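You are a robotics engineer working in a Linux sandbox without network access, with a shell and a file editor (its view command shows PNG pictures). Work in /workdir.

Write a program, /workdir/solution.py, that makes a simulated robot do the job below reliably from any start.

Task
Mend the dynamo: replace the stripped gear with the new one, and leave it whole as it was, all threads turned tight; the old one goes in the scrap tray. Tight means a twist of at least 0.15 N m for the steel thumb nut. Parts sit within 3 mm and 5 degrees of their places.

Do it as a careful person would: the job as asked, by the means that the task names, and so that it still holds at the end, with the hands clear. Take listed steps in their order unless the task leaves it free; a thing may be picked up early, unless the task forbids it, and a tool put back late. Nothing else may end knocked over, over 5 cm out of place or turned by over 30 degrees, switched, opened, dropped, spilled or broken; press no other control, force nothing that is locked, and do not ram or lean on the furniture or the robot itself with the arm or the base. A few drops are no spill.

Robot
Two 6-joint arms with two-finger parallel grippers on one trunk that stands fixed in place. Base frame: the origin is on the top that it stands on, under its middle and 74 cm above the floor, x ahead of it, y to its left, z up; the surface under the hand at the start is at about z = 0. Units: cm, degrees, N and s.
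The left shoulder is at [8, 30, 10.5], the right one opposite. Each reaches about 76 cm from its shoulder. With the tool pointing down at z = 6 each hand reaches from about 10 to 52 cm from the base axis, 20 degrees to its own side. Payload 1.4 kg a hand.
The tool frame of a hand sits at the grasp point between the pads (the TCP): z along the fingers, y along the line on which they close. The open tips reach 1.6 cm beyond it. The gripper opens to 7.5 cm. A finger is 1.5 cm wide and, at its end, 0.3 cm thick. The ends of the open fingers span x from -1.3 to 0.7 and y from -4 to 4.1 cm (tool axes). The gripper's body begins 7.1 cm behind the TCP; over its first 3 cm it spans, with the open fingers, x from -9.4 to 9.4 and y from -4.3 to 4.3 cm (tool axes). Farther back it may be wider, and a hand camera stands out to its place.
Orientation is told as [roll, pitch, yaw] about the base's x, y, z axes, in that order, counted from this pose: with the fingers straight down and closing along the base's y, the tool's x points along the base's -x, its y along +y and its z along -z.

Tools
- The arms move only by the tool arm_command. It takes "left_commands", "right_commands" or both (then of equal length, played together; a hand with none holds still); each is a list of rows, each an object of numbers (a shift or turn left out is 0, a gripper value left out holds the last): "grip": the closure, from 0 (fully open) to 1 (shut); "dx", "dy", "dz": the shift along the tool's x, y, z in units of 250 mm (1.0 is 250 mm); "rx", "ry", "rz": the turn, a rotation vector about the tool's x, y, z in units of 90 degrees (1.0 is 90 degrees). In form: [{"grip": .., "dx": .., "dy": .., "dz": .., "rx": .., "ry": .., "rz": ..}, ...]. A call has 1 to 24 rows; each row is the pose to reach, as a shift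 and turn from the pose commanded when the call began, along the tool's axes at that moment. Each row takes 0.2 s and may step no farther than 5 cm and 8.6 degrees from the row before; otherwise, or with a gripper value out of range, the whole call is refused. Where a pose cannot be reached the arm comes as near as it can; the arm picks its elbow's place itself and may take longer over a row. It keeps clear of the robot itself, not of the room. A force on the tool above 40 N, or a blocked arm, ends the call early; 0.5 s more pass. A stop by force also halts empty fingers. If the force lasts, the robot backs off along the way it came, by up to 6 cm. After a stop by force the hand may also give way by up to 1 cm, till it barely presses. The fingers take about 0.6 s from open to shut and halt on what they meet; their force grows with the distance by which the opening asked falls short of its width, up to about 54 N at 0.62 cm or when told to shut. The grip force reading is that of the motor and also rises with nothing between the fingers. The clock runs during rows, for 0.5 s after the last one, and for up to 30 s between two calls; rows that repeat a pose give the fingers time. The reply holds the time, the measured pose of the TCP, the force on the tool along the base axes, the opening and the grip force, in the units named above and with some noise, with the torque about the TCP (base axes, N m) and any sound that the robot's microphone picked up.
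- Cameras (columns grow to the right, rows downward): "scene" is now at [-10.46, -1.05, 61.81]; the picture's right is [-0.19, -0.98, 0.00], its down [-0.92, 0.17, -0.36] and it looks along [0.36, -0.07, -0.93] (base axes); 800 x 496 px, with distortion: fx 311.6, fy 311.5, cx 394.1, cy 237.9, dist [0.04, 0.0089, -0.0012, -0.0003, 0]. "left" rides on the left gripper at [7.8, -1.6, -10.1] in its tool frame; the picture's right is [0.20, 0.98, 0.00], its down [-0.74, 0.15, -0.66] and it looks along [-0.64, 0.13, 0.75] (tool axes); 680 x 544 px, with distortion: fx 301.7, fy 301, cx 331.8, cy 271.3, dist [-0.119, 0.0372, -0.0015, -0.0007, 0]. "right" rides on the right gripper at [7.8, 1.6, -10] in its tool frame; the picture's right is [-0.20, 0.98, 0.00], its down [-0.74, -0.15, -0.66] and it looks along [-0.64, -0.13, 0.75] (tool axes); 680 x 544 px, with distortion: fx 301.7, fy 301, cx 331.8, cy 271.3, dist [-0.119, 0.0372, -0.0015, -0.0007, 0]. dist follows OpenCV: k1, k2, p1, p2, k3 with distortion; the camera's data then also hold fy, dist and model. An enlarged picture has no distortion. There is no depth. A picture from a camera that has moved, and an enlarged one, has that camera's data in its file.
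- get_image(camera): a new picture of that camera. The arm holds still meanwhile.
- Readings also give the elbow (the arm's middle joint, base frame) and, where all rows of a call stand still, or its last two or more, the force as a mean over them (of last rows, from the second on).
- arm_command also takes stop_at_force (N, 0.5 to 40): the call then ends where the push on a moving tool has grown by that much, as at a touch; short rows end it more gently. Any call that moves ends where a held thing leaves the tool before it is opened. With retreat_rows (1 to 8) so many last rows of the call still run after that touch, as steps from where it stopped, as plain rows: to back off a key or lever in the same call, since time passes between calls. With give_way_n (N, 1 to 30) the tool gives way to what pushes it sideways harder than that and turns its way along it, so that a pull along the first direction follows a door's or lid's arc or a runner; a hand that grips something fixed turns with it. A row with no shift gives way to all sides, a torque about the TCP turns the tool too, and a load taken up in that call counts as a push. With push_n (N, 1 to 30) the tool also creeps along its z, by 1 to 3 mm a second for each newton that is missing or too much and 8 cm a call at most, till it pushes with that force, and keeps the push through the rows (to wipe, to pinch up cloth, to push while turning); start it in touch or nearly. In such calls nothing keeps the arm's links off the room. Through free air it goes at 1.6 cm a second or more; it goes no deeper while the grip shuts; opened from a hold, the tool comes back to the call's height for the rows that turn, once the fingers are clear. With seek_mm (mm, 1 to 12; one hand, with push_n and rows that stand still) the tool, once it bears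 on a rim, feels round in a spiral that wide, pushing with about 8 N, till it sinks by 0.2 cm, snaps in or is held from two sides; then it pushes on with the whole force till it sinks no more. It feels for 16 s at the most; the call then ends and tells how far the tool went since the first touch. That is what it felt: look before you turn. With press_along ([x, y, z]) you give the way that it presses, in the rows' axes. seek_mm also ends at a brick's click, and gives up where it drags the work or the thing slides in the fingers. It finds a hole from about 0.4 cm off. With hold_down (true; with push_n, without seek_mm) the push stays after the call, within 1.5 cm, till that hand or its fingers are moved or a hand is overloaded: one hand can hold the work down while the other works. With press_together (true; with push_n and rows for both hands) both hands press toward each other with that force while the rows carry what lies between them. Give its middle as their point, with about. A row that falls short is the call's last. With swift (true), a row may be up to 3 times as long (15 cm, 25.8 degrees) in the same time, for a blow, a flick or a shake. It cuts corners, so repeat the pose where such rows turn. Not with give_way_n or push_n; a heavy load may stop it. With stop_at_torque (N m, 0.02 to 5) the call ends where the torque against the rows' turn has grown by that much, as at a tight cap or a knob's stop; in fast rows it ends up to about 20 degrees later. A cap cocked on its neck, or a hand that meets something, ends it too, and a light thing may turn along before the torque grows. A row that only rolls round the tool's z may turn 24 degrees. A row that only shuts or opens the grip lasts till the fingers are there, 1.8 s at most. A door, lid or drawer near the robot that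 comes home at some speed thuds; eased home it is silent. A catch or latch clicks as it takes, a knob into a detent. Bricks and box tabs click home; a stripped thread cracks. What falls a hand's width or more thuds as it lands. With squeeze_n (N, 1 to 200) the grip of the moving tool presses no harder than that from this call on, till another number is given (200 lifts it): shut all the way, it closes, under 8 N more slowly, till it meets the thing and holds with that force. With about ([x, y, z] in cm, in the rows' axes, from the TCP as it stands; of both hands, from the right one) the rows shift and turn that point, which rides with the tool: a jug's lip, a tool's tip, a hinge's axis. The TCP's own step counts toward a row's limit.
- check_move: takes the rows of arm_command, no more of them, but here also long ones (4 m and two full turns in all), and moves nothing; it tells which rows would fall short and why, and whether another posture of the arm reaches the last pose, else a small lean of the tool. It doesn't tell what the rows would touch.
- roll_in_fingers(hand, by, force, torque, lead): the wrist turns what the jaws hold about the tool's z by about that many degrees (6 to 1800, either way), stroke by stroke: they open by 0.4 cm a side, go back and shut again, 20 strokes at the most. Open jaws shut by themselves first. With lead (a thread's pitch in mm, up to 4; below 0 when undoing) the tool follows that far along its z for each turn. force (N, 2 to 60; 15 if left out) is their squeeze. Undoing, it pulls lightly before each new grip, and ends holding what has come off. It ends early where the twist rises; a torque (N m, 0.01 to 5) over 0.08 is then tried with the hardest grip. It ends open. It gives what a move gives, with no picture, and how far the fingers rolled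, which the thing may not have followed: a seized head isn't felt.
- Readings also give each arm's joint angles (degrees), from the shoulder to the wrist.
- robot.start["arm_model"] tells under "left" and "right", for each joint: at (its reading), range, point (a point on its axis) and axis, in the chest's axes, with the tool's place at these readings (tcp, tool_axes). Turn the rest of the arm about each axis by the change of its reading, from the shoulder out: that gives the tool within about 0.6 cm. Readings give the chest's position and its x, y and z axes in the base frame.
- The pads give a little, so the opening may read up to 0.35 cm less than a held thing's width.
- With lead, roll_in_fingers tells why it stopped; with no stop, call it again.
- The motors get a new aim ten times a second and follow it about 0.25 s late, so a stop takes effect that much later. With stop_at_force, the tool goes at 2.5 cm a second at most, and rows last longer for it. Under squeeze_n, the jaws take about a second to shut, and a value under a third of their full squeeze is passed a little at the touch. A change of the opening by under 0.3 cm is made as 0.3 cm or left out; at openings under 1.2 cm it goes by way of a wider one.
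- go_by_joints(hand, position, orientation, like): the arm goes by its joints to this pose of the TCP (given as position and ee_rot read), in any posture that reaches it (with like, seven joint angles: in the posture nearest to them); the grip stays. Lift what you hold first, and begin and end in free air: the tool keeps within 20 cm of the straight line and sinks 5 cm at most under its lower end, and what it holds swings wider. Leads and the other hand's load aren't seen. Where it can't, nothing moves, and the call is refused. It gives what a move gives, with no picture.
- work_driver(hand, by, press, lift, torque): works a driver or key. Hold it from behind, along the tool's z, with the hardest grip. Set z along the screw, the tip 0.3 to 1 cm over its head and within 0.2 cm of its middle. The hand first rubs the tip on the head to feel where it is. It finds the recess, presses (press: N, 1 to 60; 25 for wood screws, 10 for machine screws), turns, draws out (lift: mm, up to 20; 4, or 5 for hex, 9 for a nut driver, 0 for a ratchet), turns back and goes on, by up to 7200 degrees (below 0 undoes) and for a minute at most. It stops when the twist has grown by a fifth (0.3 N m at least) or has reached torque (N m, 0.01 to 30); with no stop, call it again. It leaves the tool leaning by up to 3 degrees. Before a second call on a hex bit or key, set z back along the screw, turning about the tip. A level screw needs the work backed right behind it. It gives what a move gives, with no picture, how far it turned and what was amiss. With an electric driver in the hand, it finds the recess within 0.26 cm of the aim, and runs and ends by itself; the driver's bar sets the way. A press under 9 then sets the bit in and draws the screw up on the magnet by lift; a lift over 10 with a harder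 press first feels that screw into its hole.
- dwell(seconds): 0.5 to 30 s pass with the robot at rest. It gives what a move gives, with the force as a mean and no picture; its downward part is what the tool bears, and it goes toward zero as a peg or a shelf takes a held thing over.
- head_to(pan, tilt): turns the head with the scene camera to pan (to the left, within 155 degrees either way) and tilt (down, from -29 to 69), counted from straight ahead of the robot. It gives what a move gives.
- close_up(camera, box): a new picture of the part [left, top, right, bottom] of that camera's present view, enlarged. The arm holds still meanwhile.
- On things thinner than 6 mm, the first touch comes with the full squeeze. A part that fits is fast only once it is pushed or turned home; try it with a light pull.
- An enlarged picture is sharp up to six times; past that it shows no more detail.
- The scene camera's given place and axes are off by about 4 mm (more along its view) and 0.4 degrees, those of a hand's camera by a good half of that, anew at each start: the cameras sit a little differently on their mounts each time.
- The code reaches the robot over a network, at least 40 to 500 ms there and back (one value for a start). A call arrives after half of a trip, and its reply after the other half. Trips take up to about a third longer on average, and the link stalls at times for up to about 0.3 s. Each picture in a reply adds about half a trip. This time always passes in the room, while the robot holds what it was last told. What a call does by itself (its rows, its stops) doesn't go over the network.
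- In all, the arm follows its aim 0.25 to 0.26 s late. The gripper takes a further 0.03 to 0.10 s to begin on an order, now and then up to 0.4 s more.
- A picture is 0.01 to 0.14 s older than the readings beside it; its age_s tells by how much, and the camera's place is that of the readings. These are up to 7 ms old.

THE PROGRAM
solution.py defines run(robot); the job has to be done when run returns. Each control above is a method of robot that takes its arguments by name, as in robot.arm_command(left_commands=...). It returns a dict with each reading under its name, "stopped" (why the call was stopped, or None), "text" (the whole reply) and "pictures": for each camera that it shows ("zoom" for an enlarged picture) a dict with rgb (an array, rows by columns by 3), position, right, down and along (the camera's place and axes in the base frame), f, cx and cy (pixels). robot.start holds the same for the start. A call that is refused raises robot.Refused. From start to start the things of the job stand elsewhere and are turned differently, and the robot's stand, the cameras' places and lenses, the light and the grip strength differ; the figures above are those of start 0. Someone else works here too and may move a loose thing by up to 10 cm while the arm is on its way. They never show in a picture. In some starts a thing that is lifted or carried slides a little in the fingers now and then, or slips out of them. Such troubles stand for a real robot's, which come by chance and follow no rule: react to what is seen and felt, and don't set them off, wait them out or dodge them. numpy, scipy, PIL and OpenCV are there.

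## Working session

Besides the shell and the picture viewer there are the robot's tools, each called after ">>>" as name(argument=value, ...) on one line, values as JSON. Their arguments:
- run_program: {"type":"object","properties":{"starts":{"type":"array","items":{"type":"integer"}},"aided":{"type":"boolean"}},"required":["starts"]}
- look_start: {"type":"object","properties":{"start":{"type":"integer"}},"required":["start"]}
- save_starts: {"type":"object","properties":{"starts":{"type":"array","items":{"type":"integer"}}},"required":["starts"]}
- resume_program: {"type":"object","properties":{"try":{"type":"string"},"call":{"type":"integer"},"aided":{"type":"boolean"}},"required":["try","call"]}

Start 0 reads:
time: 0.0
left_position: [39.86, 29.76, 13.08]
left_ee_rot: [-0.2, -0.1, 0.1]
left_force: [-0.8, 0.9, 0.1]
left_torque: [-0.01, 0.01, -0.01]
left_grip_width: 7.5
left_finger_force: 0.1
left_joint angles: [0.3, 24.9, 0.0, 72.7, 82.2, 89.8, 0.3]
left_elbow: [19.08, 29.89, 34.41]
right_position: [39.93, -29.81, 13.05]
right_ee_rot: [0.1, -0.3, -0.1]
right_force: [0.0, 0.4, -0.4]
right_torque: [0.0, -0.01, 0.05]
right_grip_width: 7.5
right_finger_force: 0.0
right_joint angles: [0.3, 24.9, 0.0, 72.8, 82.0, 89.9, 0.4]
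right_elbow: [19.1, -29.91, 34.4]
chest position: [0.01, 0.01, 10.48]
chest axes: [[1.0, 0.0, 0.0], [0.0, 1.0, 0.0], [0.0, 0.0, 1.0]]
head pan, tilt: [-10.7, 68.8]
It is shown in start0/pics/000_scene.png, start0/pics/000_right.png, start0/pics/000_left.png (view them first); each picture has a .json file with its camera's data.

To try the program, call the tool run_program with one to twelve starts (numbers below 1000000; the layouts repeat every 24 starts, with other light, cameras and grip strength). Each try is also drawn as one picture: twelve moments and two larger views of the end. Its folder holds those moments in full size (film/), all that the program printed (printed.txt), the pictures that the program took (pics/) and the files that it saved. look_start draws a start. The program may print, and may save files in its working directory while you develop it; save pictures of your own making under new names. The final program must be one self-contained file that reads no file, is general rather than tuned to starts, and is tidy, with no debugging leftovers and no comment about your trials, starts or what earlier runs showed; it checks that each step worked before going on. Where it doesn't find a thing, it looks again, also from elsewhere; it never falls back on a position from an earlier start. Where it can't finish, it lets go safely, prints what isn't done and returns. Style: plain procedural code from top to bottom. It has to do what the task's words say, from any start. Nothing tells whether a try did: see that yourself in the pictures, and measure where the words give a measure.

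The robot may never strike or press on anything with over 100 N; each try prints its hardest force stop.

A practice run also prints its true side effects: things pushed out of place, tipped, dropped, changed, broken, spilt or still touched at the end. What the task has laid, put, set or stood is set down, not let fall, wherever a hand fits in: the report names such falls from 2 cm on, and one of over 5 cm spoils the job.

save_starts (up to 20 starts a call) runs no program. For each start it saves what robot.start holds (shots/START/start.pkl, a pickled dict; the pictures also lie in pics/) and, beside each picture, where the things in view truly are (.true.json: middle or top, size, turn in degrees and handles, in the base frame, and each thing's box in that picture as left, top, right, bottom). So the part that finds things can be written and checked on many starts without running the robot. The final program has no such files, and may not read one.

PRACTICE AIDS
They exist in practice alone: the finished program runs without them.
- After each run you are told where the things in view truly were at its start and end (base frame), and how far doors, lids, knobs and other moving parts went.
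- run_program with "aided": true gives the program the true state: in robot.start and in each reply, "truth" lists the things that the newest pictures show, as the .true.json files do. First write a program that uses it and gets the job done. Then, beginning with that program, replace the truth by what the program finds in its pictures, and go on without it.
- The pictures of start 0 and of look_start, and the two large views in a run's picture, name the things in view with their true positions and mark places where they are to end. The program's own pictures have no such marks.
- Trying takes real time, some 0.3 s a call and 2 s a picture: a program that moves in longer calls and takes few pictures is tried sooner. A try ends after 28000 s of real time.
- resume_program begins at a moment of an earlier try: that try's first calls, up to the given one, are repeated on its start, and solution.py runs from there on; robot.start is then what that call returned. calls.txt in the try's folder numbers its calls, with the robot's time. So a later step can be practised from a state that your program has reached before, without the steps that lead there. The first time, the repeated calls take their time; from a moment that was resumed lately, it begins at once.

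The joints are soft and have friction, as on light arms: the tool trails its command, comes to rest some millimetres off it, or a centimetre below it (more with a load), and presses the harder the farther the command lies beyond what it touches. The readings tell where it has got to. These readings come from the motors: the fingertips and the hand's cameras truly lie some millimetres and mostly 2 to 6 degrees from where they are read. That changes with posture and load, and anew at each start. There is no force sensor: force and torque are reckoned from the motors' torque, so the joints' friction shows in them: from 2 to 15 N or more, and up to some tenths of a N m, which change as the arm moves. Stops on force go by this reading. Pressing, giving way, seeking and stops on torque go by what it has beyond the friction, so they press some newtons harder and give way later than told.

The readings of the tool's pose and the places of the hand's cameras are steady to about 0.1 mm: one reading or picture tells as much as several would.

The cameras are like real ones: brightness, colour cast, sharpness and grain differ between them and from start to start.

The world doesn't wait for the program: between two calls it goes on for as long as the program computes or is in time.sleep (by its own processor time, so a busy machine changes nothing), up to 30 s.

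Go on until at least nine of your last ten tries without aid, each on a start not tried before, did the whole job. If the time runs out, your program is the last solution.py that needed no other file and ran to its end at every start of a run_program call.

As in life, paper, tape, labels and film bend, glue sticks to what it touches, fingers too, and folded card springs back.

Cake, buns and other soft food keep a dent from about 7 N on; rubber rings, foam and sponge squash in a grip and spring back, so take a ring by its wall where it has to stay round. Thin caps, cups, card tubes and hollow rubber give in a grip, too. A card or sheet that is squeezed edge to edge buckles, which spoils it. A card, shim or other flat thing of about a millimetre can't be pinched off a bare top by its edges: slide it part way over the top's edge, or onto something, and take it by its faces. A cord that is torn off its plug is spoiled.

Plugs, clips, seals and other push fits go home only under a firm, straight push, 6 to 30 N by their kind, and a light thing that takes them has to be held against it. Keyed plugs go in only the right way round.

```bash
cd /workdir; ls -laR . | head -50; cat start0/pics/*.json; python3 -V; nproc; free -g
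```

```text
.:
total 16
drwxr-xr-x  4 agent agent 4096 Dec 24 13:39 .
drwxr-xr-x 22 root  root  4096 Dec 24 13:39 ..
drwxr-xr-x  2 agent agent 4096 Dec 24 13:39 pics
drwxr-xr-x  3 agent agent 4096 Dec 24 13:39 start0

./pics:
total 8
drwxr-xr-x 2 agent agent 4096 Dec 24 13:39 .
drwxr-xr-x 4 agent agent 4096 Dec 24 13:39 ..

./start0:
total 12
drwxr-xr-x 3 agent agent 4096 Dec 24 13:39 .
drwxr-xr-x 4 agent agent 4096 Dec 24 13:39 ..
drwxr-xr-x 2 agent agent 4096 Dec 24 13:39 pics

./start0/pics:
total 1432
drwxr-xr-x 2 agent agent   4096 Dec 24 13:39 .
drwxr-xr-x 3 agent agent   4096 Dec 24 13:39 ..
-rw-r--r-- 1 agent agent    271 Jan  1  1970 000_left.json
-rw-r--r-- 1 agent agent 423783 Jan  1  1970 000_left.png
-rw-r--r-- 1 agent agent    274 Jan  1  1970 000_right.json
-rw-r--r-- 1 agent agent 453174 Jan  1  1970 000_right.png
-rw-r--r-- 1 agent agent    272 Jan  1  1970 000_scene.json
-rw-r--r-- 1 agent agent 563637 Jan  1  1970 000_scene.png
{"position": [32.1, 28.22, 23.17], "right": [-0.2026, 0.9793, -0.0039], "down": [0.736, 0.155, 0.659], "along": [0.6459, 0.1307, -0.7521], "f": 301.7, "cx": 331.8, "cy": 271.3, "fy": 301.0, "dist": [-0.119, 0.0372, -0.0015, -0.0007, 0], "model": "radial", "age_s": 0.044}{"position": [32.16, -28.26, 23.07], "right": [0.2064, 0.9785, 0.0034], "down": [0.7336, -0.157, 0.6612], "along": [0.6475, -0.134, -0.7502], "f": 301.7, "cx": 331.8, "cy": 271.3, "fy": 301.0, "dist": [-0.119, 0.0372, -0.0015, -0.0007, 0], "model": "radial", "age_s": 0.041}{"position": [-10.46, -1.05, 61.81], "right": [-0.1865, -0.9825, 0.0], "down": [-0.9157, 0.1738, -0.3624], "along": [0.356, -0.0676, -0.932], "f": 311.6, "cx": 394.1, "cy": 237.9, "fy": 311.5, "dist": [0.04, 0.0089, -0.0012, -0.0003, 0], "model": "radial", "age_s": 0.034}Python 3.13.15
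2
               total        used        free      shared  buff/cache   available
Mem:               3           0           3           0           0           3
Swap:              0           0           0
```

View /workdir/start0/pics/000_scene.png

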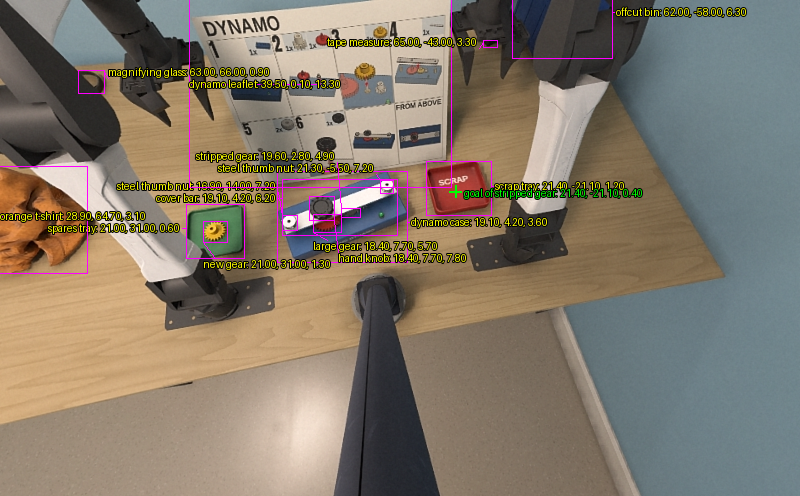

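View /workdir/start0/pics/000_right.png

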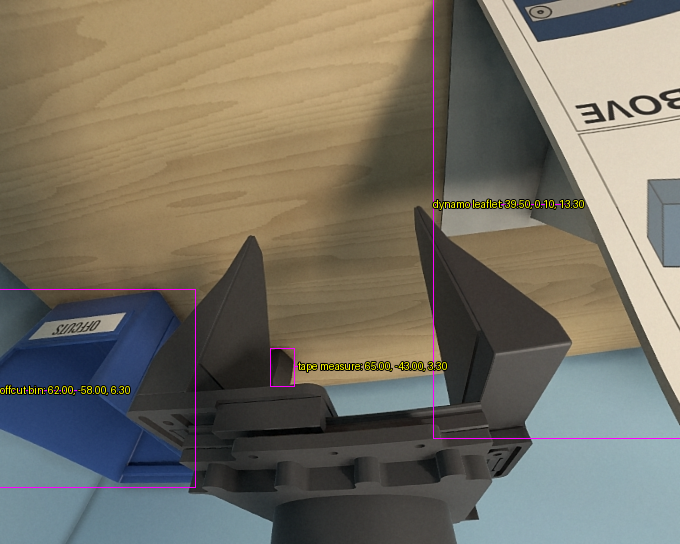

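View /workdir/start0/pics/000_left.png

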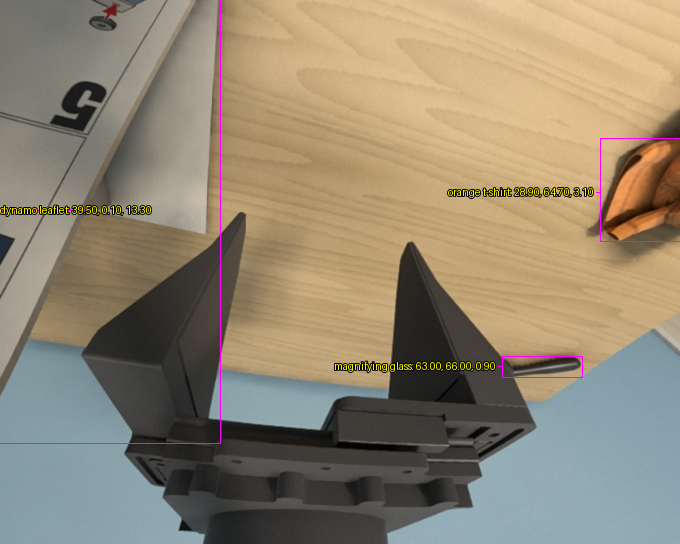

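>>> save_starts(starts=[0,1,2,3,4,5,6,7,8,9,10,11,12,13,14,15,16,17,18,19])

```text
shots/0: start.pkl, pics/000_scene.true.json, pics/000_right.true.json, pics/000_left.true.json
shots/1: start.pkl, pics/000_scene.true.json, pics/000_right.true.json, pics/000_left.true.json
shots/2: start.pkl, pics/000_scene.true.json, pics/000_right.true.json, pics/000_left.true.json
shots/3: start.pkl, pics/000_scene.true.json, pics/000_right.true.json, pics/000_left.true.json
shots/4: start.pkl, pics/000_scene.true.json, pics/000_right.true.json, pics/000_left.true.json
shots/5: start.pkl, pics/000_scene.true.json, pics/000_right.true.json, pics/000_left.true.json
shots/6: start.pkl, pics/000_scene.true.json, pics/000_right.true.json, pics/000_left.true.json
shots/7: start.pkl, pics/000_scene.true.json, pics/000_right.true.json, pics/000_left.true.json
shots/8: start.pkl, pics/000_scene.true.json, pics/000_right.true.json, pics/000_left.true.json
shots/9: start.pkl, pics/000_scene.true.json, pics/000_right.true.json, pics/000_left.true.json
shots/10: start.pkl, pics/000_scene.true.json, pics/000_right.true.json, pics/000_left.true.json
shots/11: start.pkl, pics/000_scene.true.json, pics/000_right.true.json, pics/000_left.true.json
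shots/12: start.pkl, pics/000_scene.true.json, pics/000_right.true.json, pics/000_left.true.json
shots/13: start.pkl, pics/000_scene.true.json, pics/000_right.true.json, pics/000_left.true.json
shots/14: start.pkl, pics/000_scene.true.json, pics/000_right.true.json, pics/000_left.true.json
shots/15: start.pkl, pics/000_scene.true.json, pics/000_right.true.json, pics/000_left.true.json
shots/16: start.pkl, pics/000_scene.true.json, pics/000_right.true.json, pics/000_left.true.json
shots/17: start.pkl, pics/000_scene.true.json, pics/000_right.true.json, pics/000_left.true.json
shots/18: start.pkl, pics/000_scene.true.json, pics/000_right.true.json, pics/000_left.true.json
shots/19: start.pkl, pics/000_scene.true.json, pics/000_right.true.json, pics/000_left.true.json
```

```bash
cd /workdir; cat > solution.py <<'EOF'
import numpy as np, pickle
from PIL import Image
def run(robot):
    s = robot.start
    print({k:(v if k!='pictures' else list(v)) for k,v in s.items()})
    for i,b in enumerate([[190,0,460,180],[190,0,330,90],[320,0,460,90],[210,80,350,180],[320,80,460,180],[270,160,420,270],[170,190,270,270]]):
        r = robot.close_up(camera='scene', box=b)
        if i==0: print({k:(v if k!='pictures' else {a:{c:(d if c!='rgb' else d.shape) for c,d in b_.items()} for a,b_ in v.items()}) for k,v in r.items()})
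EOF
```

```text
(no output)
```

>>> run_program(starts=[0], aided=true)

```text
start 0: the program ran to its end; ended at 4 s after 7 calls; force stops 0; side effects: none; picture: runs/002_start0/film.png
truly, at the start (base frame, cm): dynamo case middle [19.1, 4.2, 3.6], turned -77.0 degrees; large gear middle [18.4, 7.7, 5.7], turned -77.0 degrees; new gear middle [21.0, 31.0, 1.3], turned 90.0 degrees; cover bar middle [19.1, 4.2, 6.2], turned -77.0 degrees; steel thumb nut middle [16.9, 14.0, 7.2], turned -77.0 degrees; steel thumb nut middle [21.3, -5.5, 7.2], turned -77.0 degrees; hand knob middle [18.4, 7.7, 7.8], turned -77.0 degrees; stripped gear middle [19.6, 2.8, 4.9], turned -68.0 degrees; scrap tray inside top [21.4, -21.1, 0.4], turned -90.0 degrees; spares tray middle [21.0, 31.0, 0.6], turned -90.0 degrees; scrap tray middle [21.4, -21.1, 1.2], turned -90.0 degrees; dynamo leaflet middle [39.5, 0.1, 13.3], turned -91.0 degrees; tape measure middle [65.0, -43.0, 3.3], turned -70.0 degrees; offcut bin middle [62.0, -58.0, 6.3], turned -90.0 degrees; orange t-shirt middle [28.9, 64.7, 3.1], its own corners (two of the hem, then the upper outer ends) [[32.1, 65.8, 0.9], [29.5, 66.5, 0.1], [23.1, 73.3, 0.1], [31.6, 54.7, 0.2]], the middle of its top edge [24.5, 63.0, 0.2], 21% lying open; magnifying glass middle [63.0, 66.0, 0.9], turned -65.0 degrees
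truly, at the end (base frame, cm): dynamo case middle [19.1, 4.2, 3.6], turned -77.0 degrees; large gear middle [18.4, 7.7, 5.7], turned -77.0 degrees; new gear middle [21.0, 31.0, 1.3], turned 90.0 degrees; cover bar middle [19.1, 4.2, 6.2], turned -77.0 degrees; steel thumb nut middle [16.9, 14.0, 7.2], turned -77.0 degrees; steel thumb nut middle [21.3, -5.5, 7.2], turned -77.0 degrees; hand knob middle [18.4, 7.7, 7.8], turned -77.0 degrees; stripped gear middle [19.6, 2.8, 4.9], turned -68.0 degrees; scrap tray inside top [21.4, -21.1, 0.4], turned -90.0 degrees; spares tray middle [21.0, 31.0, 0.6], turned -90.0 degrees; scrap tray middle [21.4, -21.1, 1.2], turned -90.0 degrees; dynamo leaflet middle [39.5, 0.1, 13.3], turned -91.0 degrees; tape measure middle [65.0, -43.0, 3.3], turned -70.0 degrees; offcut bin middle [62.0, -58.0, 6.3], turned -90.0 degrees; orange t-shirt middle [28.9, 64.7, 3.1], its own corners (two of the hem, then the upper outer ends) [[32.1, 65.8, 0.9], [29.5, 66.5, 0.1], [23.1, 73.3, 0.1], [31.6, 54.7, 0.2]], the middle of its top edge [24.5, 63.0, 0.2], 21% lying open; magnifying glass middle [63.0, 66.0, 0.9], turned -65.0 degrees
aw': -77.0, 'tilt': 0, 'foot_top_z': [0.0, 7.1]}, {'name': 'large gear', 'centre': [18.4, 7.7, 5.7], 'size': [6.3, 6.3, 3.4], 'yaw': -77.0, 'tilt': 0, 'foot_top_z': [4.0, 7.5]}, {'name': 'new gear', 'centre': [21.0, 31.0, 1.3], 'size': [4.3, 4.3, 1.8], 'yaw': 90.0, 'tilt': 0, 'foot_top_z': [0.4, 2.2]}, {'name': 'cover bar', 'centre': [19.1, 4.2, 6.2], 'size': [23.0, 3.2, 0.5], 'yaw': -77.0, 'tilt': 0, 'foot_top_z': [6.0, 6.5]}, {'name': 'steel thumb nut', 'centre': [16.9, 14.0, 7.2], 'size': [2.5, 2.5, 1.4], 'yaw': -77.0, 'tilt': 0, 'foot_top_z': [6.4, 7.9]}, {'name': 'steel thumb nut', 'centre': [21.3, -5.5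, 7.2], 'size': [2.5, 2.5, 1.4], 'yaw': -77.0, 'tilt': 0, 'foot_top_z': [6.4, 7.9]}, {'name': 'hand knob', 'centre': [18.4, 7.7, 7.8], 'size': [4.6, 4.6, 2.2], 'yaw': -77.0, 'tilt': 0, 'foot_top_z': [6.7, 8.9]}, {'name': 'stripped gear', 'centre': [19.6, 2.8, 4.9], 'size': [4.3, 3.9, 1.8], 'yaw': -68.0, 'tilt': 0, 'foot_top_z': [4.0, 5.8]}, {'name': 'scrap tray inside', 'top': [21.4, -21.1, 0.4], 'size': [11.0, 10.0], 'yaw': -90.0}, {'name': 'spares tray', 'centre': [21.0, 31.0, 0.6], 'size': [11.0, 11.0, 1.2], 'yaw': -90.0, 'tilt': 0, 'foot_top_z': [0.0, 1.2]}, {'name': 'scrap tray', 'centre': [21.4, -21.1, 1.2], 'size': [12.0, 11.0, 2.4], 'yaw': -90.0, 'tilt': 0, 'foot_top_z': [0.0, 2.4]}, {'name': 'dynamo leaflet', 'centre': [39.5, 0.1, 13.3], 'size': [42.0, 19.3, 26.5], 'yaw': -91.0, 'tilt': 0, 'foot_top_z': [0.0, 26.5]}, {'name': 'tape measure', 'centre': [65.0, -43.0, 3.3], 'size': [7.2, 3.2, 6.7], 'yaw': -70.0, 'tilt': 1, 'foot_top_z': [0.0, 6.7]}, {'name': 'offcut bin', 'centre': [62.0, -58.0, 6.3], 'size': [15.0, 23.5, 12.5], 'yaw': -90.0, 'tilt': 0, 'foot_top_z': [0.0, 12.5], 'handles': [[50.6, -58.0, 6.5]]}, {'name': 'orange t-shirt', 'centre': [28.9, 64.7, 3.1], 'corners': [[19.6, 59.8, 0.1], [38.7, 57.0, 1.8], [37.8, 66.8, 7.4], [21.8, 75.1, 0.2]], 'top_z': 10.1, 'own_corners': [[32.1, 65.8, 0.9], [29.5, 66.5, 0.1], [23.1, 73.3, 0.1], [31.6, 54.7, 0.2]], 'lies_open': 0.21, 'neck': [24.5, 63.0, 0.2]}, {'name': 'magnifying glass', 'centre': [63.0, 66.0, 0.9], 'size': [19.0, 8.3, 1.8], 'yaw': -65.0, 'tilt': 0, 'foot_top_z': [0.0, 1.8], 'handles': [[61.0, 70.3, 0.9]]}], 'pictures': {'zoom': {'position': array([-10.46,  -1.05,  61.81]), 'right': array([-0.1865, -0.9825,  0.    ]), 'down': array([-0.9157,  0.1738, -0.3624]), 'along': array([ 0.356 , -0.0676, -0.932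 ]), 'f': 891.1, 'cx': 592.0, 'cy': 660.9, 'age_s': 0.031, 'rgb': (499, 800, 3)}}}
```

```bash
cd /workdir; ls -R runs | head -60; head -c 3000 runs/002_start0/printed.txt; cat runs/002_start0/calls.txt; cat shots/0/pics/000_scene.true.json
```

```text
runs:
002_start0

runs/002_start0:
calls.txt
film
film.png
pics
printed.txt
solution.py

runs/002_start0/film:
00_0s.png
01_0s.png
02_0s.png
03_0s.png
04_0s.png
05_0s.png
06_4s.png
07_4s.png
08_4s.png
09_4s.png
10_4s.png
11_4s.png

runs/002_start0/pics:
000_left.json
000_left.png
000_right.json
000_right.png
000_scene.json
000_scene.png
001_zoom.json
001_zoom.png
002_zoom.json
002_zoom.png
003_zoom.json
003_zoom.png
004_zoom.json
004_zoom.png
005_zoom.json
005_zoom.png
006_zoom.json
006_zoom.png
007_zoom.json
007_zoom.png
{'stopped': None, 'text': 'time: 0.0\nleft_position: [39.86, 29.76, 13.08]\nleft_ee_rot: [-0.2, -0.1, 0.1]\nleft_force: [-0.8, 0.9, 0.1]\nleft_torque: [-0.01, 0.01, -0.01]\nleft_grip_width: 7.5\nleft_finger_force: 0.1\nleft_joint angles: [0.3, 24.9, 0.0, 72.7, 82.2, 89.8, 0.3]\nleft_elbow: [19.08, 29.89, 34.41]\nright_position: [39.93, -29.81, 13.05]\nright_ee_rot: [0.1, -0.3, -0.1]\nright_force: [0.0, 0.4, -0.4]\nright_torque: [0.0, -0.01, 0.05]\nright_grip_width: 7.5\nright_finger_force: 0.0\nright_joint angles: [0.3, 24.9, 0.0, 72.8, 82.0, 89.9, 0.4]\nright_elbow: [19.1, -29.91, 34.4]\nchest position: [0.01, 0.01, 10.48]\nchest axes: [[1.0, 0.0, 0.0], [0.0, 1.0, 0.0], [0.0, 0.0, 1.0]]\nhead pan, tilt: [-10.7, 68.8]', 'time': 0.0, 'left_position': [39.86, 29.76, 13.08], 'left_ee_rot': [-0.2, -0.1, 0.1], 'left_force': [-0.8, 0.9, 0.1], 'left_torque': [-0.01, 0.01, -0.01], 'left_grip_width': 7.5, 'left_finger_force': 0.1, 'left_joint angles': [0.3, 24.9, 0.0, 72.7, 82.2, 89.8, 0.3], 'left_elbow': [19.08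, 29.89, 34.41], 'right_position': [39.93, -29.81, 13.05], 'right_ee_rot': [0.1, -0.3, -0.1], 'right_force': [0.0, 0.4, -0.4], 'right_torque': [0.0, -0.01, 0.05], 'right_grip_width': 7.5, 'right_finger_force': 0.0, 'right_joint angles': [0.3, 24.9, 0.0, 72.8, 82.0, 89.9, 0.4], 'right_elbow': [19.1, -29.91, 34.4], 'chest position': [0.01, 0.01, 10.48], 'chest axes': [[1.0, 0.0, 0.0], [0.0, 1.0, 0.0], [0.0, 0.0, 1.0]], 'head pan, tilt': [-10.7, 68.8], 'truth': [{'name': 'dynamo case', 'centre': [19.1, 4.2, 3.6], 'size': [24.5, 11.0, 7.1], 'yaw': -77.0, 'tilt': 0, 'foot_top_z': [0.0, 7.1]}, {'name': 'large gear', 'centre': [18.4, 7.7, 5.7], 'size': [6.3, 6.3, 3.4], 'yaw': -77.0, 'tilt': 0, 'foot_top_z': [4.0, 7.5]}, {'name': 'new gear', 'centre': [21.0, 31.0, 1.3], 'size': [4.3, 4.3, 1.8], 'yaw': 90.0, 'tilt': 0, 'foot_top_z': [0.4, 2.2]}, {'name': 'cover bar', 'centre': [19.1, 4.2, 6.2], 'size': [23.0, 3.2, 0.5], 'yaw': -77.0, 'tilt': 0, 'foot_top_z': [6.0, 6.5]}, {'name': 'steel thumb nut', 'centre': [16.9, 14.0, 7.2], 'size': [2.5, 2.5, 1.4], 'yaw': -77.0, 'tilt': 0, 'foot_top_z': [6.4, 7.9]}, {'name': 'steel thumb nut', 'centre': [21.3, -5.5, 7.2], 'size': [2.5, 2.5, 1.4], 'yaw': -77.0, 'tilt': 0, 'foot_top_z': [6.4, 7.9]}, {'name': 'hand knob', 'centre': [18.4, 7.7, 7.8], 'size': [4.6, 4.6, 2.2], 'yaw': -77.0, 'tilt': 0, 'foot_top_z': [6.7, 8.9]}, {'name': 'stripped gear', 'centre': [19.6, 2.8, 4.9], 'size': [4.3, 3.9, 1.8], 'yaw': -68.0, 'tilt': 0, 'foot_top_z': [4.0, 5.8]}, {'name': 'scrap tray inside', 'top': [21.4, -21.1, 0.4], 'size': [11.0, 10.0], 'yaw': -90.0}, {'name': 'spares tray', 'centre': [21.0, 31.0, 0.6], 'size': [11.0, 11.0, 1.2], 'yaw': -90.0, 'tilt': 0, 'foot_top_z': [0.0, 1.2]}, {'name': 'scrap tray', 'centre': [21.4, -21.1, 1.2], 'size': [12.0, 11.0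, 2.4], 'yaw': -90.0, 'tilt': 0, 'foot_top_z': [0.0, 2.4]}, {'name': 'dynamo leaflet', 'centre': [39.5, 0.1, 13.3], 'size': [42.0, 19.3, 26.5], 'yaw': -91.0, 'tilt': 0, 'foot_top_z'1 0.2 s close_up
2 0.8 s close_up
3 1.4 s close_up
4 2.0 s close_up
5 2.6 s close_up
6 3.2 s close_up
7 3.8 s close_up
{"time_s": 0.0, "things": [{"name": "dynamo case", "centre": [19.1, 4.2, 3.6], "size": [24.5, 11.0, 7.1], "yaw": -77.0, "tilt": 0, "foot_top_z": [0.0, 7.1], "box": [277, 171, 407, 262]}, {"name": "large gear", "centre": [18.4, 7.7, 5.7], "size": [6.3, 6.3, 3.4], "yaw": -77.0, "tilt": 0, "foot_top_z": [4.0, 7.5], "box": [313, 214, 341, 232]}, {"name": "new gear", "centre": [21.0, 31.0, 1.3], "size": [4.3, 4.3, 1.8], "yaw": 90.0, "tilt": 0, "foot_top_z": [0.4, 2.2], "box": [203, 221, 227, 242]}, {"name": "cover bar", "centre": [19.1, 4.2, 6.2], "size": [23.0, 3.2, 0.5], "yaw": -77.0, "tilt": 0, "foot_top_z": [6.0, 6.5], "box": [282, 179, 397, 235]}, {"name": "steel thumb nut", "centre": [16.9, 14.0, 7.2], "size": [2.5, 2.5, 1.4], "yaw": -77.0, "tilt": 0, "foot_top_z": [6.4, 7.9], "box": [282, 215, 297, 230]}, {"name": "steel thumb nut", "centre": [21.3, -5.5, 7.2], "size": [2.5, 2.5, 1.4], "yaw": -77.0, "tilt": 0, "foot_top_z": [6.4, 7.9], "box": [380, 180, 393, 193]}, {"name": "hand knob", "centre": [18.4, 7.7, 7.8], "size": [4.6, 4.6, 2.2], "yaw": -77.0, "tilt": 0, "foot_top_z": [6.7, 8.9], "box": [309, 196, 334, 220]}, {"name": "stripped gear", "centre": [19.6, 2.8, 4.9], "size": [4.3, 3.9, 1.8], "yaw": -68.0, "tilt": 0, "foot_top_z": [4.0, 5.8], "box": [341, 208, 360, 217]}, {"name": "scrap tray inside", "top": [21.4, -21.1, 0.4], "size": [11.0, 10.0], "yaw": -90.0}, {"name": "spares tray", "centre": [21.0, 31.0, 0.6], "size": [11.0, 11.0, 1.2], "yaw": -90.0, "tilt": 0, "foot_top_z":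 [0.0, 1.2], "box": [186, 204, 244, 258]}, {"name": "scrap tray", "centre": [21.4, -21.1, 1.2], "size": [12.0, 11.0, 2.4], "yaw": -90.0, "tilt": 0, "foot_top_z": [0.0, 2.4], "box": [426, 161, 491, 215]}, {"name": "dynamo leaflet", "centre": [39.5, 0.1, 13.3], "size": [42.0, 19.3, 26.5], "yaw": -91.0, "tilt": 0, "foot_top_z": [0.0, 26.5], "box": [189, -14, 451, 187]}, {"name": "tape measure", "centre": [65.0, -43.0, 3.3], "size": [7.2, 3.2, 6.7], "yaw": -70.0, "tilt": 1, "foot_top_z": [0.0, 6.7], "box": [483, 40, 497, 47]}, {"name": "offcut bin", "centre": [62.0, -58.0, 6.3], "size": [15.0, 23.5, 12.5], "yaw": -90.0, "tilt": 0, "foot_top_z": [0.0, 12.5], "handles": [[50.6, -58.0, 6.5]], "box": [512, -29, 612, 58]}, {"name": "orange t-shirt", "centre": [28.9, 64.7, 3.1], "corners": [[19.6, 59.8, 0.1], [38.7, 57.0, 1.8], [37.8, 66.8, 7.4], [21.8, 75.1, 0.2]], "top_z": 10.1, "own_corners": [[32.1, 65.8, 0.9], [29.5, 66.5, 0.1], [23.1, 73.3, 0.1], [31.6, 54.7, 0.2]], "lies_open": 0.21, "neck": [24.5, 63.0, 0.2], "box": [-45, 166, 87, 273]}, {"name": "magnifying glass", "centre": [63.0, 66.0, 0.9], "size": [19.0, 8.3, 1.8], "yaw": -65.0, "tilt": 0, "foot_top_z": [0.0, 1.8], "handles": [[61.0, 70.3, 0.9]], "box": [78, 70, 104, 93]}]}
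```

View /workdir/runs/002_start0/pics/001_zoom.png

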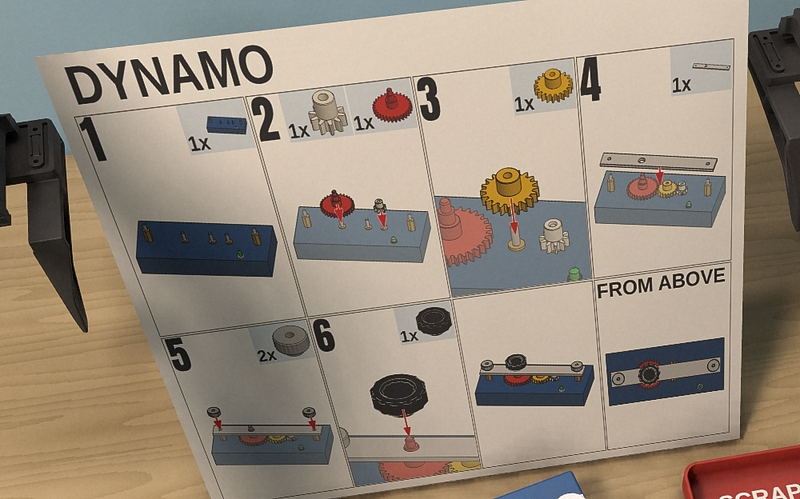

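View /workdir/runs/002_start0/pics/006_zoom.png

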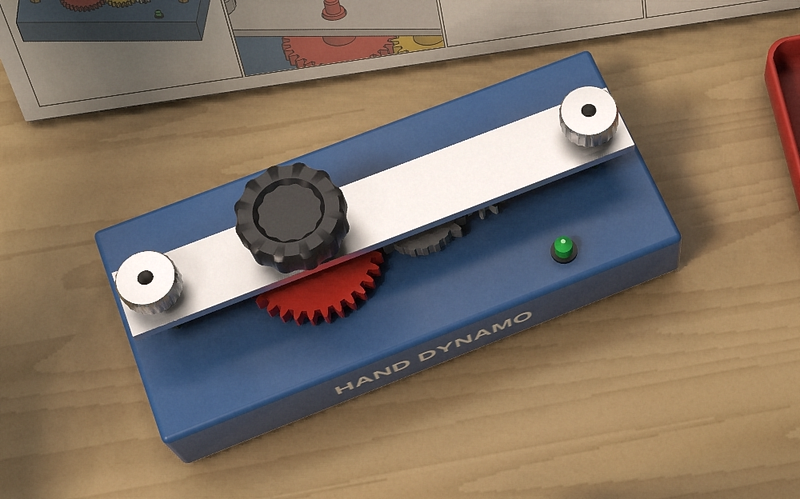

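View /workdir/runs/002_start0/film.png

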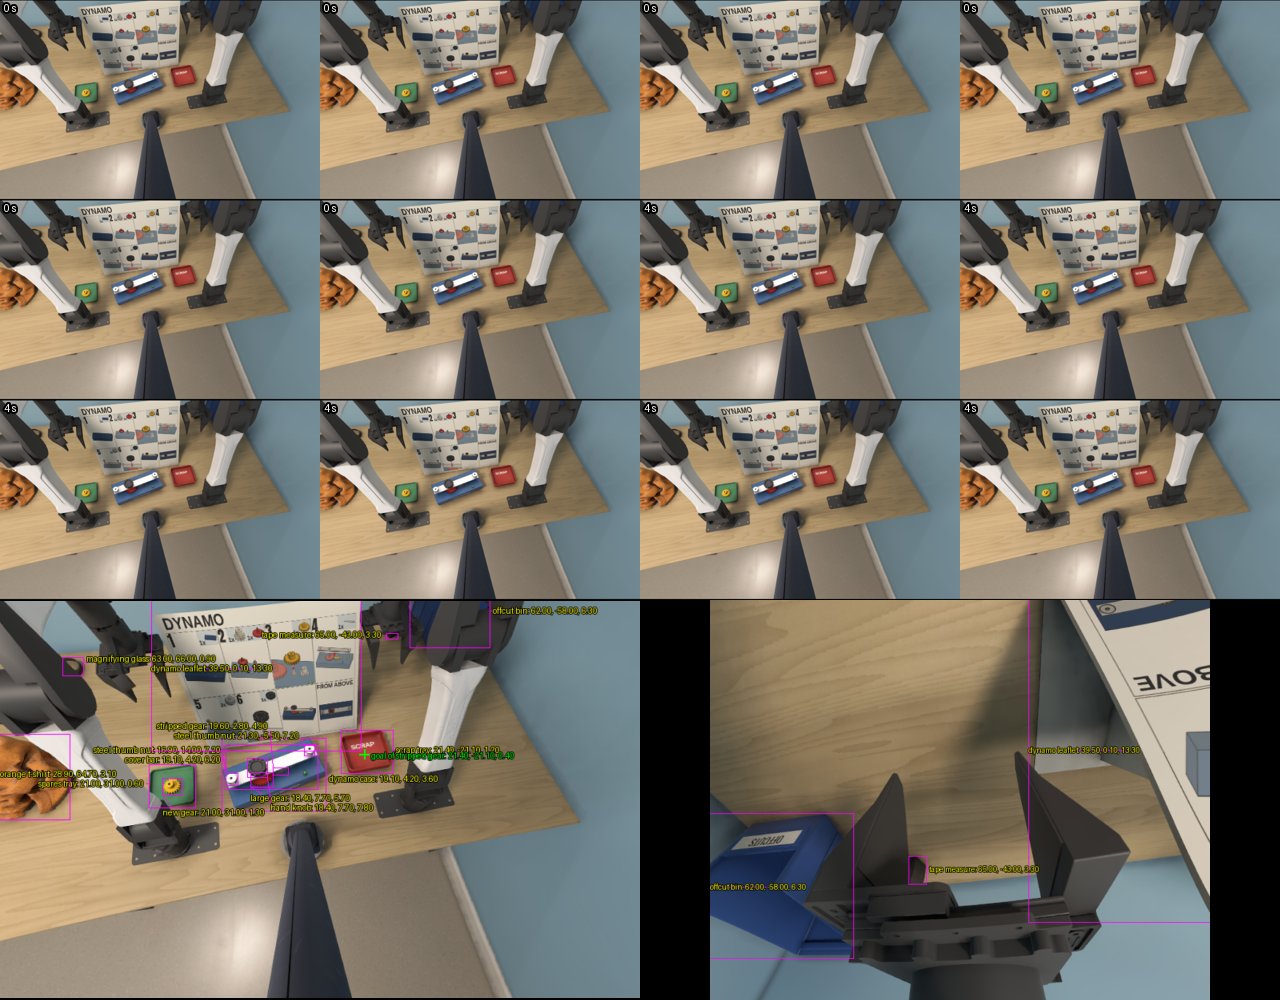

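```bash
cd /workdir; python3 -c "
from PIL import Image
ims=[Image.open(f'runs/002_start0/pics/00{i}_zoom.png') for i in (2,3,4,5)]
W=Image.new('RGB',(1600,1000))
for i,m in enumerate(ims): W.paste(m,((i%2)*800,(i//2)*500))
W.save('/tmp/a.png')
W=Image.new('RGB',(1600,1500))
for s in range(20):
    import pickle
    d=pickle.load(open(f'shots/{s}/start.pkl','rb'))
    m=Image.fromarray(d['pictures']['scene']['rgb']).crop((100,0,700,400)).resize((400,267))
    W.paste(m,((s%4)*400,(s//4)*300))
W.save('/tmp/b.png')
print(d.keys()); print(d['arm_model'])
"
python3 - <<'EOF'
import json
for s in range(20):
    t=json.load(open(f'/workdir/shots/{s}/pics/000_scene.true.json'))['things']
    print(s, '; '.join(f"{x['name']} {x.get('centre')} {x.get('yaw')}" + (f" {x.get('size')}" if x['name'] not in ('steel thumb nut',) else '') for x in t if 'centre' in x and x['name'] in ('dynamo case','new gear','scrap tray','dynamo leaflet','hand knob','stripped gear')))
EOF
```

```text
dict_keys(['stopped', 'text', 'time', 'left_position', 'left_ee_rot', 'left_force', 'left_torque', 'left_grip_width', 'left_finger_force', 'left_joint angles', 'left_elbow', 'right_position', 'right_ee_rot', 'right_force', 'right_torque', 'right_grip_width', 'right_finger_force', 'right_joint angles', 'right_elbow', 'chest position', 'chest axes', 'head pan, tilt', 'pictures', 'arm_model'])
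{'left': {'at': [0.27, 4.14, 0.0, 98.68, 77.27, 89.81, 0.38], 'range': [[-148.0, 173.0], [-88.0, 118.0], [0.0, 0.0], [2.0, 175.0], [-88.0, 88.0], [2.0, 178.0], [-118.0, 118.0]], 'point': [[6.0, 30.0, -4.09], [8.0, 29.99, 0.0], [8.0, 29.99, 0.0], [9.91, 29.98, 26.33], [35.13, 29.86, 26.75], [39.07, 29.84, 19.34], [35.11, 29.85, 15.82]], 'axis': [[0.0, 0.0, -1.0], [0.0048, 1.0, 0.0], [0.0, 0.0, 0.0], [0.0048, 1.0, 0.0], [0.0048, 1.0, 0.0], [1.0, -0.0048, -0.0015], [0.0015, 0.0033, 1.0]], 'slides': [False, False, False, False, False, False, False], 'tcp': [30.69, 29.8, 2.73], 'tool_axes': [[-1.0, -0.0018, 0.0015], [-0.0019, 1.0, -0.0033], [-0.0015, -0.0033, -1.0]]}, 'right': {'at': [0.24, 24.9, 0.0, 72.7, 82.62, 89.75, 0.24], 'range': [[-148.0, 173.0], [-88.0, 118.0], [0.0, 0.0], [2.0, 175.0], [-88.0, 88.0], [2.0, 178.0], [-118.0, 118.0]], 'point': [[6.0, -30.0, -4.09], [8.0, -29.99, 0.0], [8.0, -29.99, 0.0], [19.11, -29.94, 23.95], [44.19, -29.84, 26.66], [48.11, -29.82, 19.24], [44.15, -29.82, 15.73]], 'axis': [[0.0, 0.0, 1.0], [-0.0043, 1.0, 0.0], [0.0, 0.0, 0.0], [-0.0043, 1.0, 0.0], [-0.0043, 1.0, 0.0], [-1.0, -0.0043, 0.0038], [-0.0038, 0.0044, -1.0]], 'slides': [False, False, False, False, False, False, False], 'tcp': [39.7, -29.77, 2.65], 'tool_axes': [[-1.0, -0.0002, 0.0038], [-0.0001, 1.0, 0.0044], [-0.0038, 0.0044, -1.0]]}}
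0 dynamo case [19.1, 4.2, 3.6] -77.0 [24.5, 11.0, 7.1]; new gear [21.0, 31.0, 1.3] 90.0 [4.3, 4.3, 1.8]; hand knob [18.4, 7.7, 7.8] -77.0 [4.6, 4.6, 2.2]; stripped gear [19.6, 2.8, 4.9] -68.0 [4.3, 3.9, 1.8]; scrap tray [21.4, -21.1, 1.2] -90.0 [12.0, 11.0, 2.4]; dynamo leaflet [39.5, 0.1, 13.3] -91.0 [42.0, 19.3, 26.5]
1 dynamo case [20.4, 4.7, 3.6] -101.0 [24.5, 11.0, 7.1]; new gear [21.0, 31.0, 1.3] 90.0 [4.3, 4.3, 1.8]; hand knob [21.1, 8.1, 7.8] -101.0 [4.6, 4.6, 2.2]; stripped gear [20.3, 3.1, 4.9] -92.0 [4.3, 3.9, 1.8]; scrap tray [21.9, -17.4, 1.2] -88.0 [12.0, 11.0, 2.4]; dynamo leaflet [39.6, 11.8, 13.3] -89.0 [42.0, 19.3, 26.5]
2 dynamo case [17.8, 4.3, 3.6] -81.0 [24.5, 11.0, 7.1]; new gear [21.0, 31.0, 1.3] 90.0 [4.3, 4.3, 1.8]; hand knob [17.3, 7.8, 7.8] -81.0 [4.6, 4.6, 2.2]; stripped gear [18.2, 2.8, 4.9] -72.0 [4.3, 3.9, 1.8]; scrap tray [21.5, -19.1, 1.2] -87.0 [12.0, 11.0, 2.4]; dynamo leaflet [40.0, 0.8, 13.3] -87.0 [42.0, 19.3, 26.5]
3 dynamo case [17.7, 8.6, 3.6] -104.0 [24.5, 11.0, 7.1]; new gear [21.0, 31.0, 1.3] 90.0 [4.3, 4.3, 1.8]; hand knob [18.5, 12.0, 7.8] -104.0 [4.6, 4.6, 2.2]; stripped gear [17.4, 7.1, 4.9] -95.0 [4.3, 3.9, 1.8]; scrap tray [22.5, -14.9, 1.2] -89.0 [12.0, 11.0, 2.4]; dynamo leaflet [40.3, 2.1, 13.3] -92.0 [42.0, 19.3, 26.5]
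4 dynamo case [18.5, 7.4, 3.6] -67.0 [24.5, 11.0, 7.1]; new gear [21.0, 31.0, 1.3] 90.0 [4.3, 4.3, 1.8]; hand knob [17.2, 10.6, 7.8] -67.0 [4.6, 4.6, 2.2]; stripped gear [19.2, 6.0, 4.9] -58.0 [4.3, 3.9, 1.8]; dynamo leaflet [40.4, 9.6, 13.3] -91.0 [42.0, 19.3, 26.5]; scrap tray [22.0, -17.1, 1.2] -95.0 [12.0, 11.0, 2.4]
5 dynamo case [18.4, 9.3, 3.6] -77.0 [24.5, 11.0, 7.1]; new gear [21.0, 31.0, 1.3] 90.0 [4.3, 4.3, 1.8]; hand knob [17.7, 12.7, 7.8] -77.0 [4.6, 4.6, 2.2]; stripped gear [18.9, 7.9, 4.9] -68.0 [4.3, 3.9, 1.8]; dynamo leaflet [40.1, -1.9, 13.3] -89.0 [42.0, 19.3, 26.5]; scrap tray [16.9, -11.8, 1.2] -3.0 [12.0, 11.0, 2.4]
6 dynamo case [21.3, 10.0, 3.6] -83.0 [24.5, 11.0, 7.1]; new gear [21.0, 31.0, 1.3] 90.0 [4.3, 4.3, 1.8]; hand knob [20.9, 13.4, 7.8] -83.0 [4.6, 4.6, 2.2]; stripped gear [21.6, 8.5, 4.9] -74.0 [4.3, 3.9, 1.8]; scrap tray [20.8, -11.8, 1.2] 162.0 [12.0, 11.0, 2.4]; dynamo leaflet [40.1, 0.8, 13.3] -90.0 [42.0, 19.3, 26.5]
7 dynamo case [18.4, 7.0, 3.6] -83.0 [24.5, 11.0, 7.1]; new gear [21.0, 31.0, 1.3] 90.0 [4.3, 4.3, 1.8]; hand knob [18.0, 10.5, 7.8] -83.0 [4.6, 4.6, 2.2]; stripped gear [18.8, 5.6, 4.9] -74.0 [4.3, 3.9, 1.8]; scrap tray [21.2, -20.2, 1.2] -92.0 [12.0, 11.0, 2.4]; dynamo leaflet [39.9, 6.9, 13.3] -87.0 [42.0, 19.3, 26.5]
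8 dynamo case [16.3, 10.3, 3.6] -98.0 [24.5, 11.0, 7.1]; new gear [21.0, 31.0, 1.3] 90.0 [4.3, 4.3, 1.8]; hand knob [16.8, 13.8, 7.8] -98.0 [4.6, 4.6, 2.2]; stripped gear [16.2, 8.8, 4.9] -89.0 [4.3, 3.9, 1.8]; scrap tray [21.0, -17.5, 1.2] -90.0 [12.0, 11.0, 2.4]; dynamo leaflet [39.7, 2.7, 13.3] -85.0 [42.0, 19.3, 26.5]
9 dynamo case [19.2, 5.2, 3.6] -110.0 [24.5, 11.0, 7.1]; new gear [21.0, 31.0, 1.3] 90.0 [4.3, 4.3, 1.8]; hand knob [20.4, 8.5, 7.8] -110.0 [4.6, 4.6, 2.2]; stripped gear [18.8, 3.8, 4.9] -101.0 [4.3, 3.9, 1.8]; scrap tray [21.9, -22.3, 1.2] -85.0 [12.0, 11.0, 2.4]; dynamo leaflet [40.0, 7.0, 13.3] -90.0 [42.0, 19.3, 26.5]
10 dynamo case [15.4, 5.3, 3.6] -72.0 [24.5, 11.0, 7.1]; new gear [21.0, 31.0, 1.3] 90.0 [4.3, 4.3, 1.8]; hand knob [14.3, 8.6, 7.8] -72.0 [4.6, 4.6, 2.2]; stripped gear [16.0, 3.9, 4.9] -63.0 [4.3, 3.9, 1.8]; scrap tray [22.8, -20.7, 1.2] -91.0 [12.0, 11.0, 2.4]; dynamo leaflet [39.8, -1.9, 13.3] -90.0 [42.0, 19.3, 26.5]
11 dynamo case [15.2, 6.7, 3.6] -93.0 [24.5, 11.0, 7.1]; new gear [21.0, 31.0, 1.3] 90.0 [4.3, 4.3, 1.8]; hand knob [15.4, 10.2, 7.8] -93.0 [4.6, 4.6, 2.2]; stripped gear [15.3, 5.2, 4.9] -84.0 [4.3, 3.9, 1.8]; dynamo leaflet [38.5, 7.7, 13.3] -92.0 [42.0, 19.3, 26.5]; scrap tray [21.0, -17.5, 1.2] -90.0 [12.0, 11.0, 2.4]
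12 dynamo case [19.4, 9.1, 3.6] -79.0 [24.5, 11.0, 7.1]; new gear [21.0, 31.0, 1.3] 90.0 [4.3, 4.3, 1.8]; hand knob [18.7, 12.5, 7.8] -79.0 [4.6, 4.6, 2.2]; stripped gear [19.8, 7.6, 4.9] -70.0 [4.3, 3.9, 1.8]; scrap tray [21.0, -20.3, 1.2] -79.0 [12.0, 11.0, 2.4]; dynamo leaflet [39.9, 7.3, 13.3] -90.0 [42.0, 19.3, 26.5]
13 dynamo case [21.1, 6.0, 3.6] -82.0 [24.5, 11.0, 7.1]; new gear [21.0, 31.0, 1.3] 90.0 [4.3, 4.3, 1.8]; hand knob [20.7, 9.5, 7.8] -82.0 [4.6, 4.6, 2.2]; stripped gear [21.5, 4.5, 4.9] -73.0 [4.3, 3.9, 1.8]; dynamo leaflet [40.0, 7.0, 13.3] -90.0 [42.0, 19.3, 26.5]; scrap tray [21.6, -16.1, 1.2] -72.0 [12.0, 11.0, 2.4]
14 dynamo case [22.9, 10.3, 3.6] -90.0 [24.5, 11.0, 7.1]; new gear [21.0, 31.0, 1.3] 90.0 [4.3, 4.3, 1.8]; hand knob [22.9, 13.8, 7.8] -90.0 [4.6, 4.6, 2.2]; stripped gear [23.1, 8.8, 4.9] -81.0 [4.3, 3.9, 1.8]; dynamo leaflet [40.6, 6.9, 13.3] -89.0 [42.0, 19.3, 26.5]; scrap tray [20.2, -11.8, 1.2] -166.0 [12.0, 11.0, 2.4]
15 dynamo case [14.6, 8.0, 3.6] -93.0 [24.5, 11.0, 7.1]; new gear [21.0, 36.0, 1.3] 90.0 [4.3, 4.3, 1.8]; hand knob [14.8, 11.5, 7.8] -93.0 [4.6, 4.6, 2.2]; stripped gear [14.7, 6.4, 4.9] -84.0 [4.3, 3.9, 1.8]; dynamo leaflet [40.1, 7.4, 13.3] -95.0 [42.0, 19.3, 26.5]; scrap tray [21.0, -12.5, 1.2] -90.0 [12.0, 11.0, 2.4]
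16 dynamo case [19.1, 6.8, 3.6] -76.0 [24.5, 11.0, 7.1]; new gear [21.0, 31.0, 1.3] 90.0 [4.3, 4.3, 1.8]; hand knob [18.2, 10.2, 7.8] -76.0 [4.6, 4.6, 2.2]; stripped gear [19.6, 5.4, 4.9] -67.0 [4.3, 3.9, 1.8]; dynamo leaflet [40.2, 6.4, 13.3] -89.0 [42.0, 19.3, 26.5]; scrap tray [22.3, -15.1, 1.2] -93.0 [12.0, 11.0, 2.4]
17 dynamo case [19.2, 7.2, 3.6] -84.0 [24.5, 11.0, 7.1]; new gear [21.0, 31.0, 1.3] 90.0 [4.3, 4.3, 1.8]; hand knob [18.9, 10.7, 7.8] -84.0 [4.6, 4.6, 2.2]; stripped gear [19.5, 5.7, 4.9] -75.0 [4.3, 3.9, 1.8]; scrap tray [22.7, -18.0, 1.2] -93.0 [12.0, 11.0, 2.4]; dynamo leaflet [39.8, -1.9, 13.3] -90.0 [42.0, 19.3, 26.5]
18 dynamo case [20.0, 9.0, 3.6] -97.0 [24.5, 11.0, 7.1]; new gear [21.0, 31.0, 1.3] 90.0 [4.3, 4.3, 1.8]; hand knob [20.4, 12.5, 7.8] -97.0 [4.6, 4.6, 2.2]; stripped gear [19.9, 7.5, 4.9] -88.0 [4.3, 3.9, 1.8]; scrap tray [21.0, -17.5, 1.2] -90.0 [12.0, 11.0, 2.4]; dynamo leaflet [38.5, -1.2, 13.3] -89.0 [42.0, 19.3, 26.5]
19 dynamo case [12.7, 5.7, 3.6] -91.0 [24.5, 11.0, 7.1]; new gear [21.0, 31.0, 1.3] 90.0 [4.3, 4.3, 1.8]; hand knob [12.7, 9.2, 7.8] -91.0 [4.6, 4.6, 2.2]; stripped gear [12.8, 4.2, 4.9] -82.0 [4.3, 3.9, 1.8]; scrap tray [21.8, -20.6, 1.2] -93.0 [12.0, 11.0, 2.4]; dynamo leaflet [40.1, 8.0, 13.3] -92.0 [42.0, 19.3, 26.5]
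```

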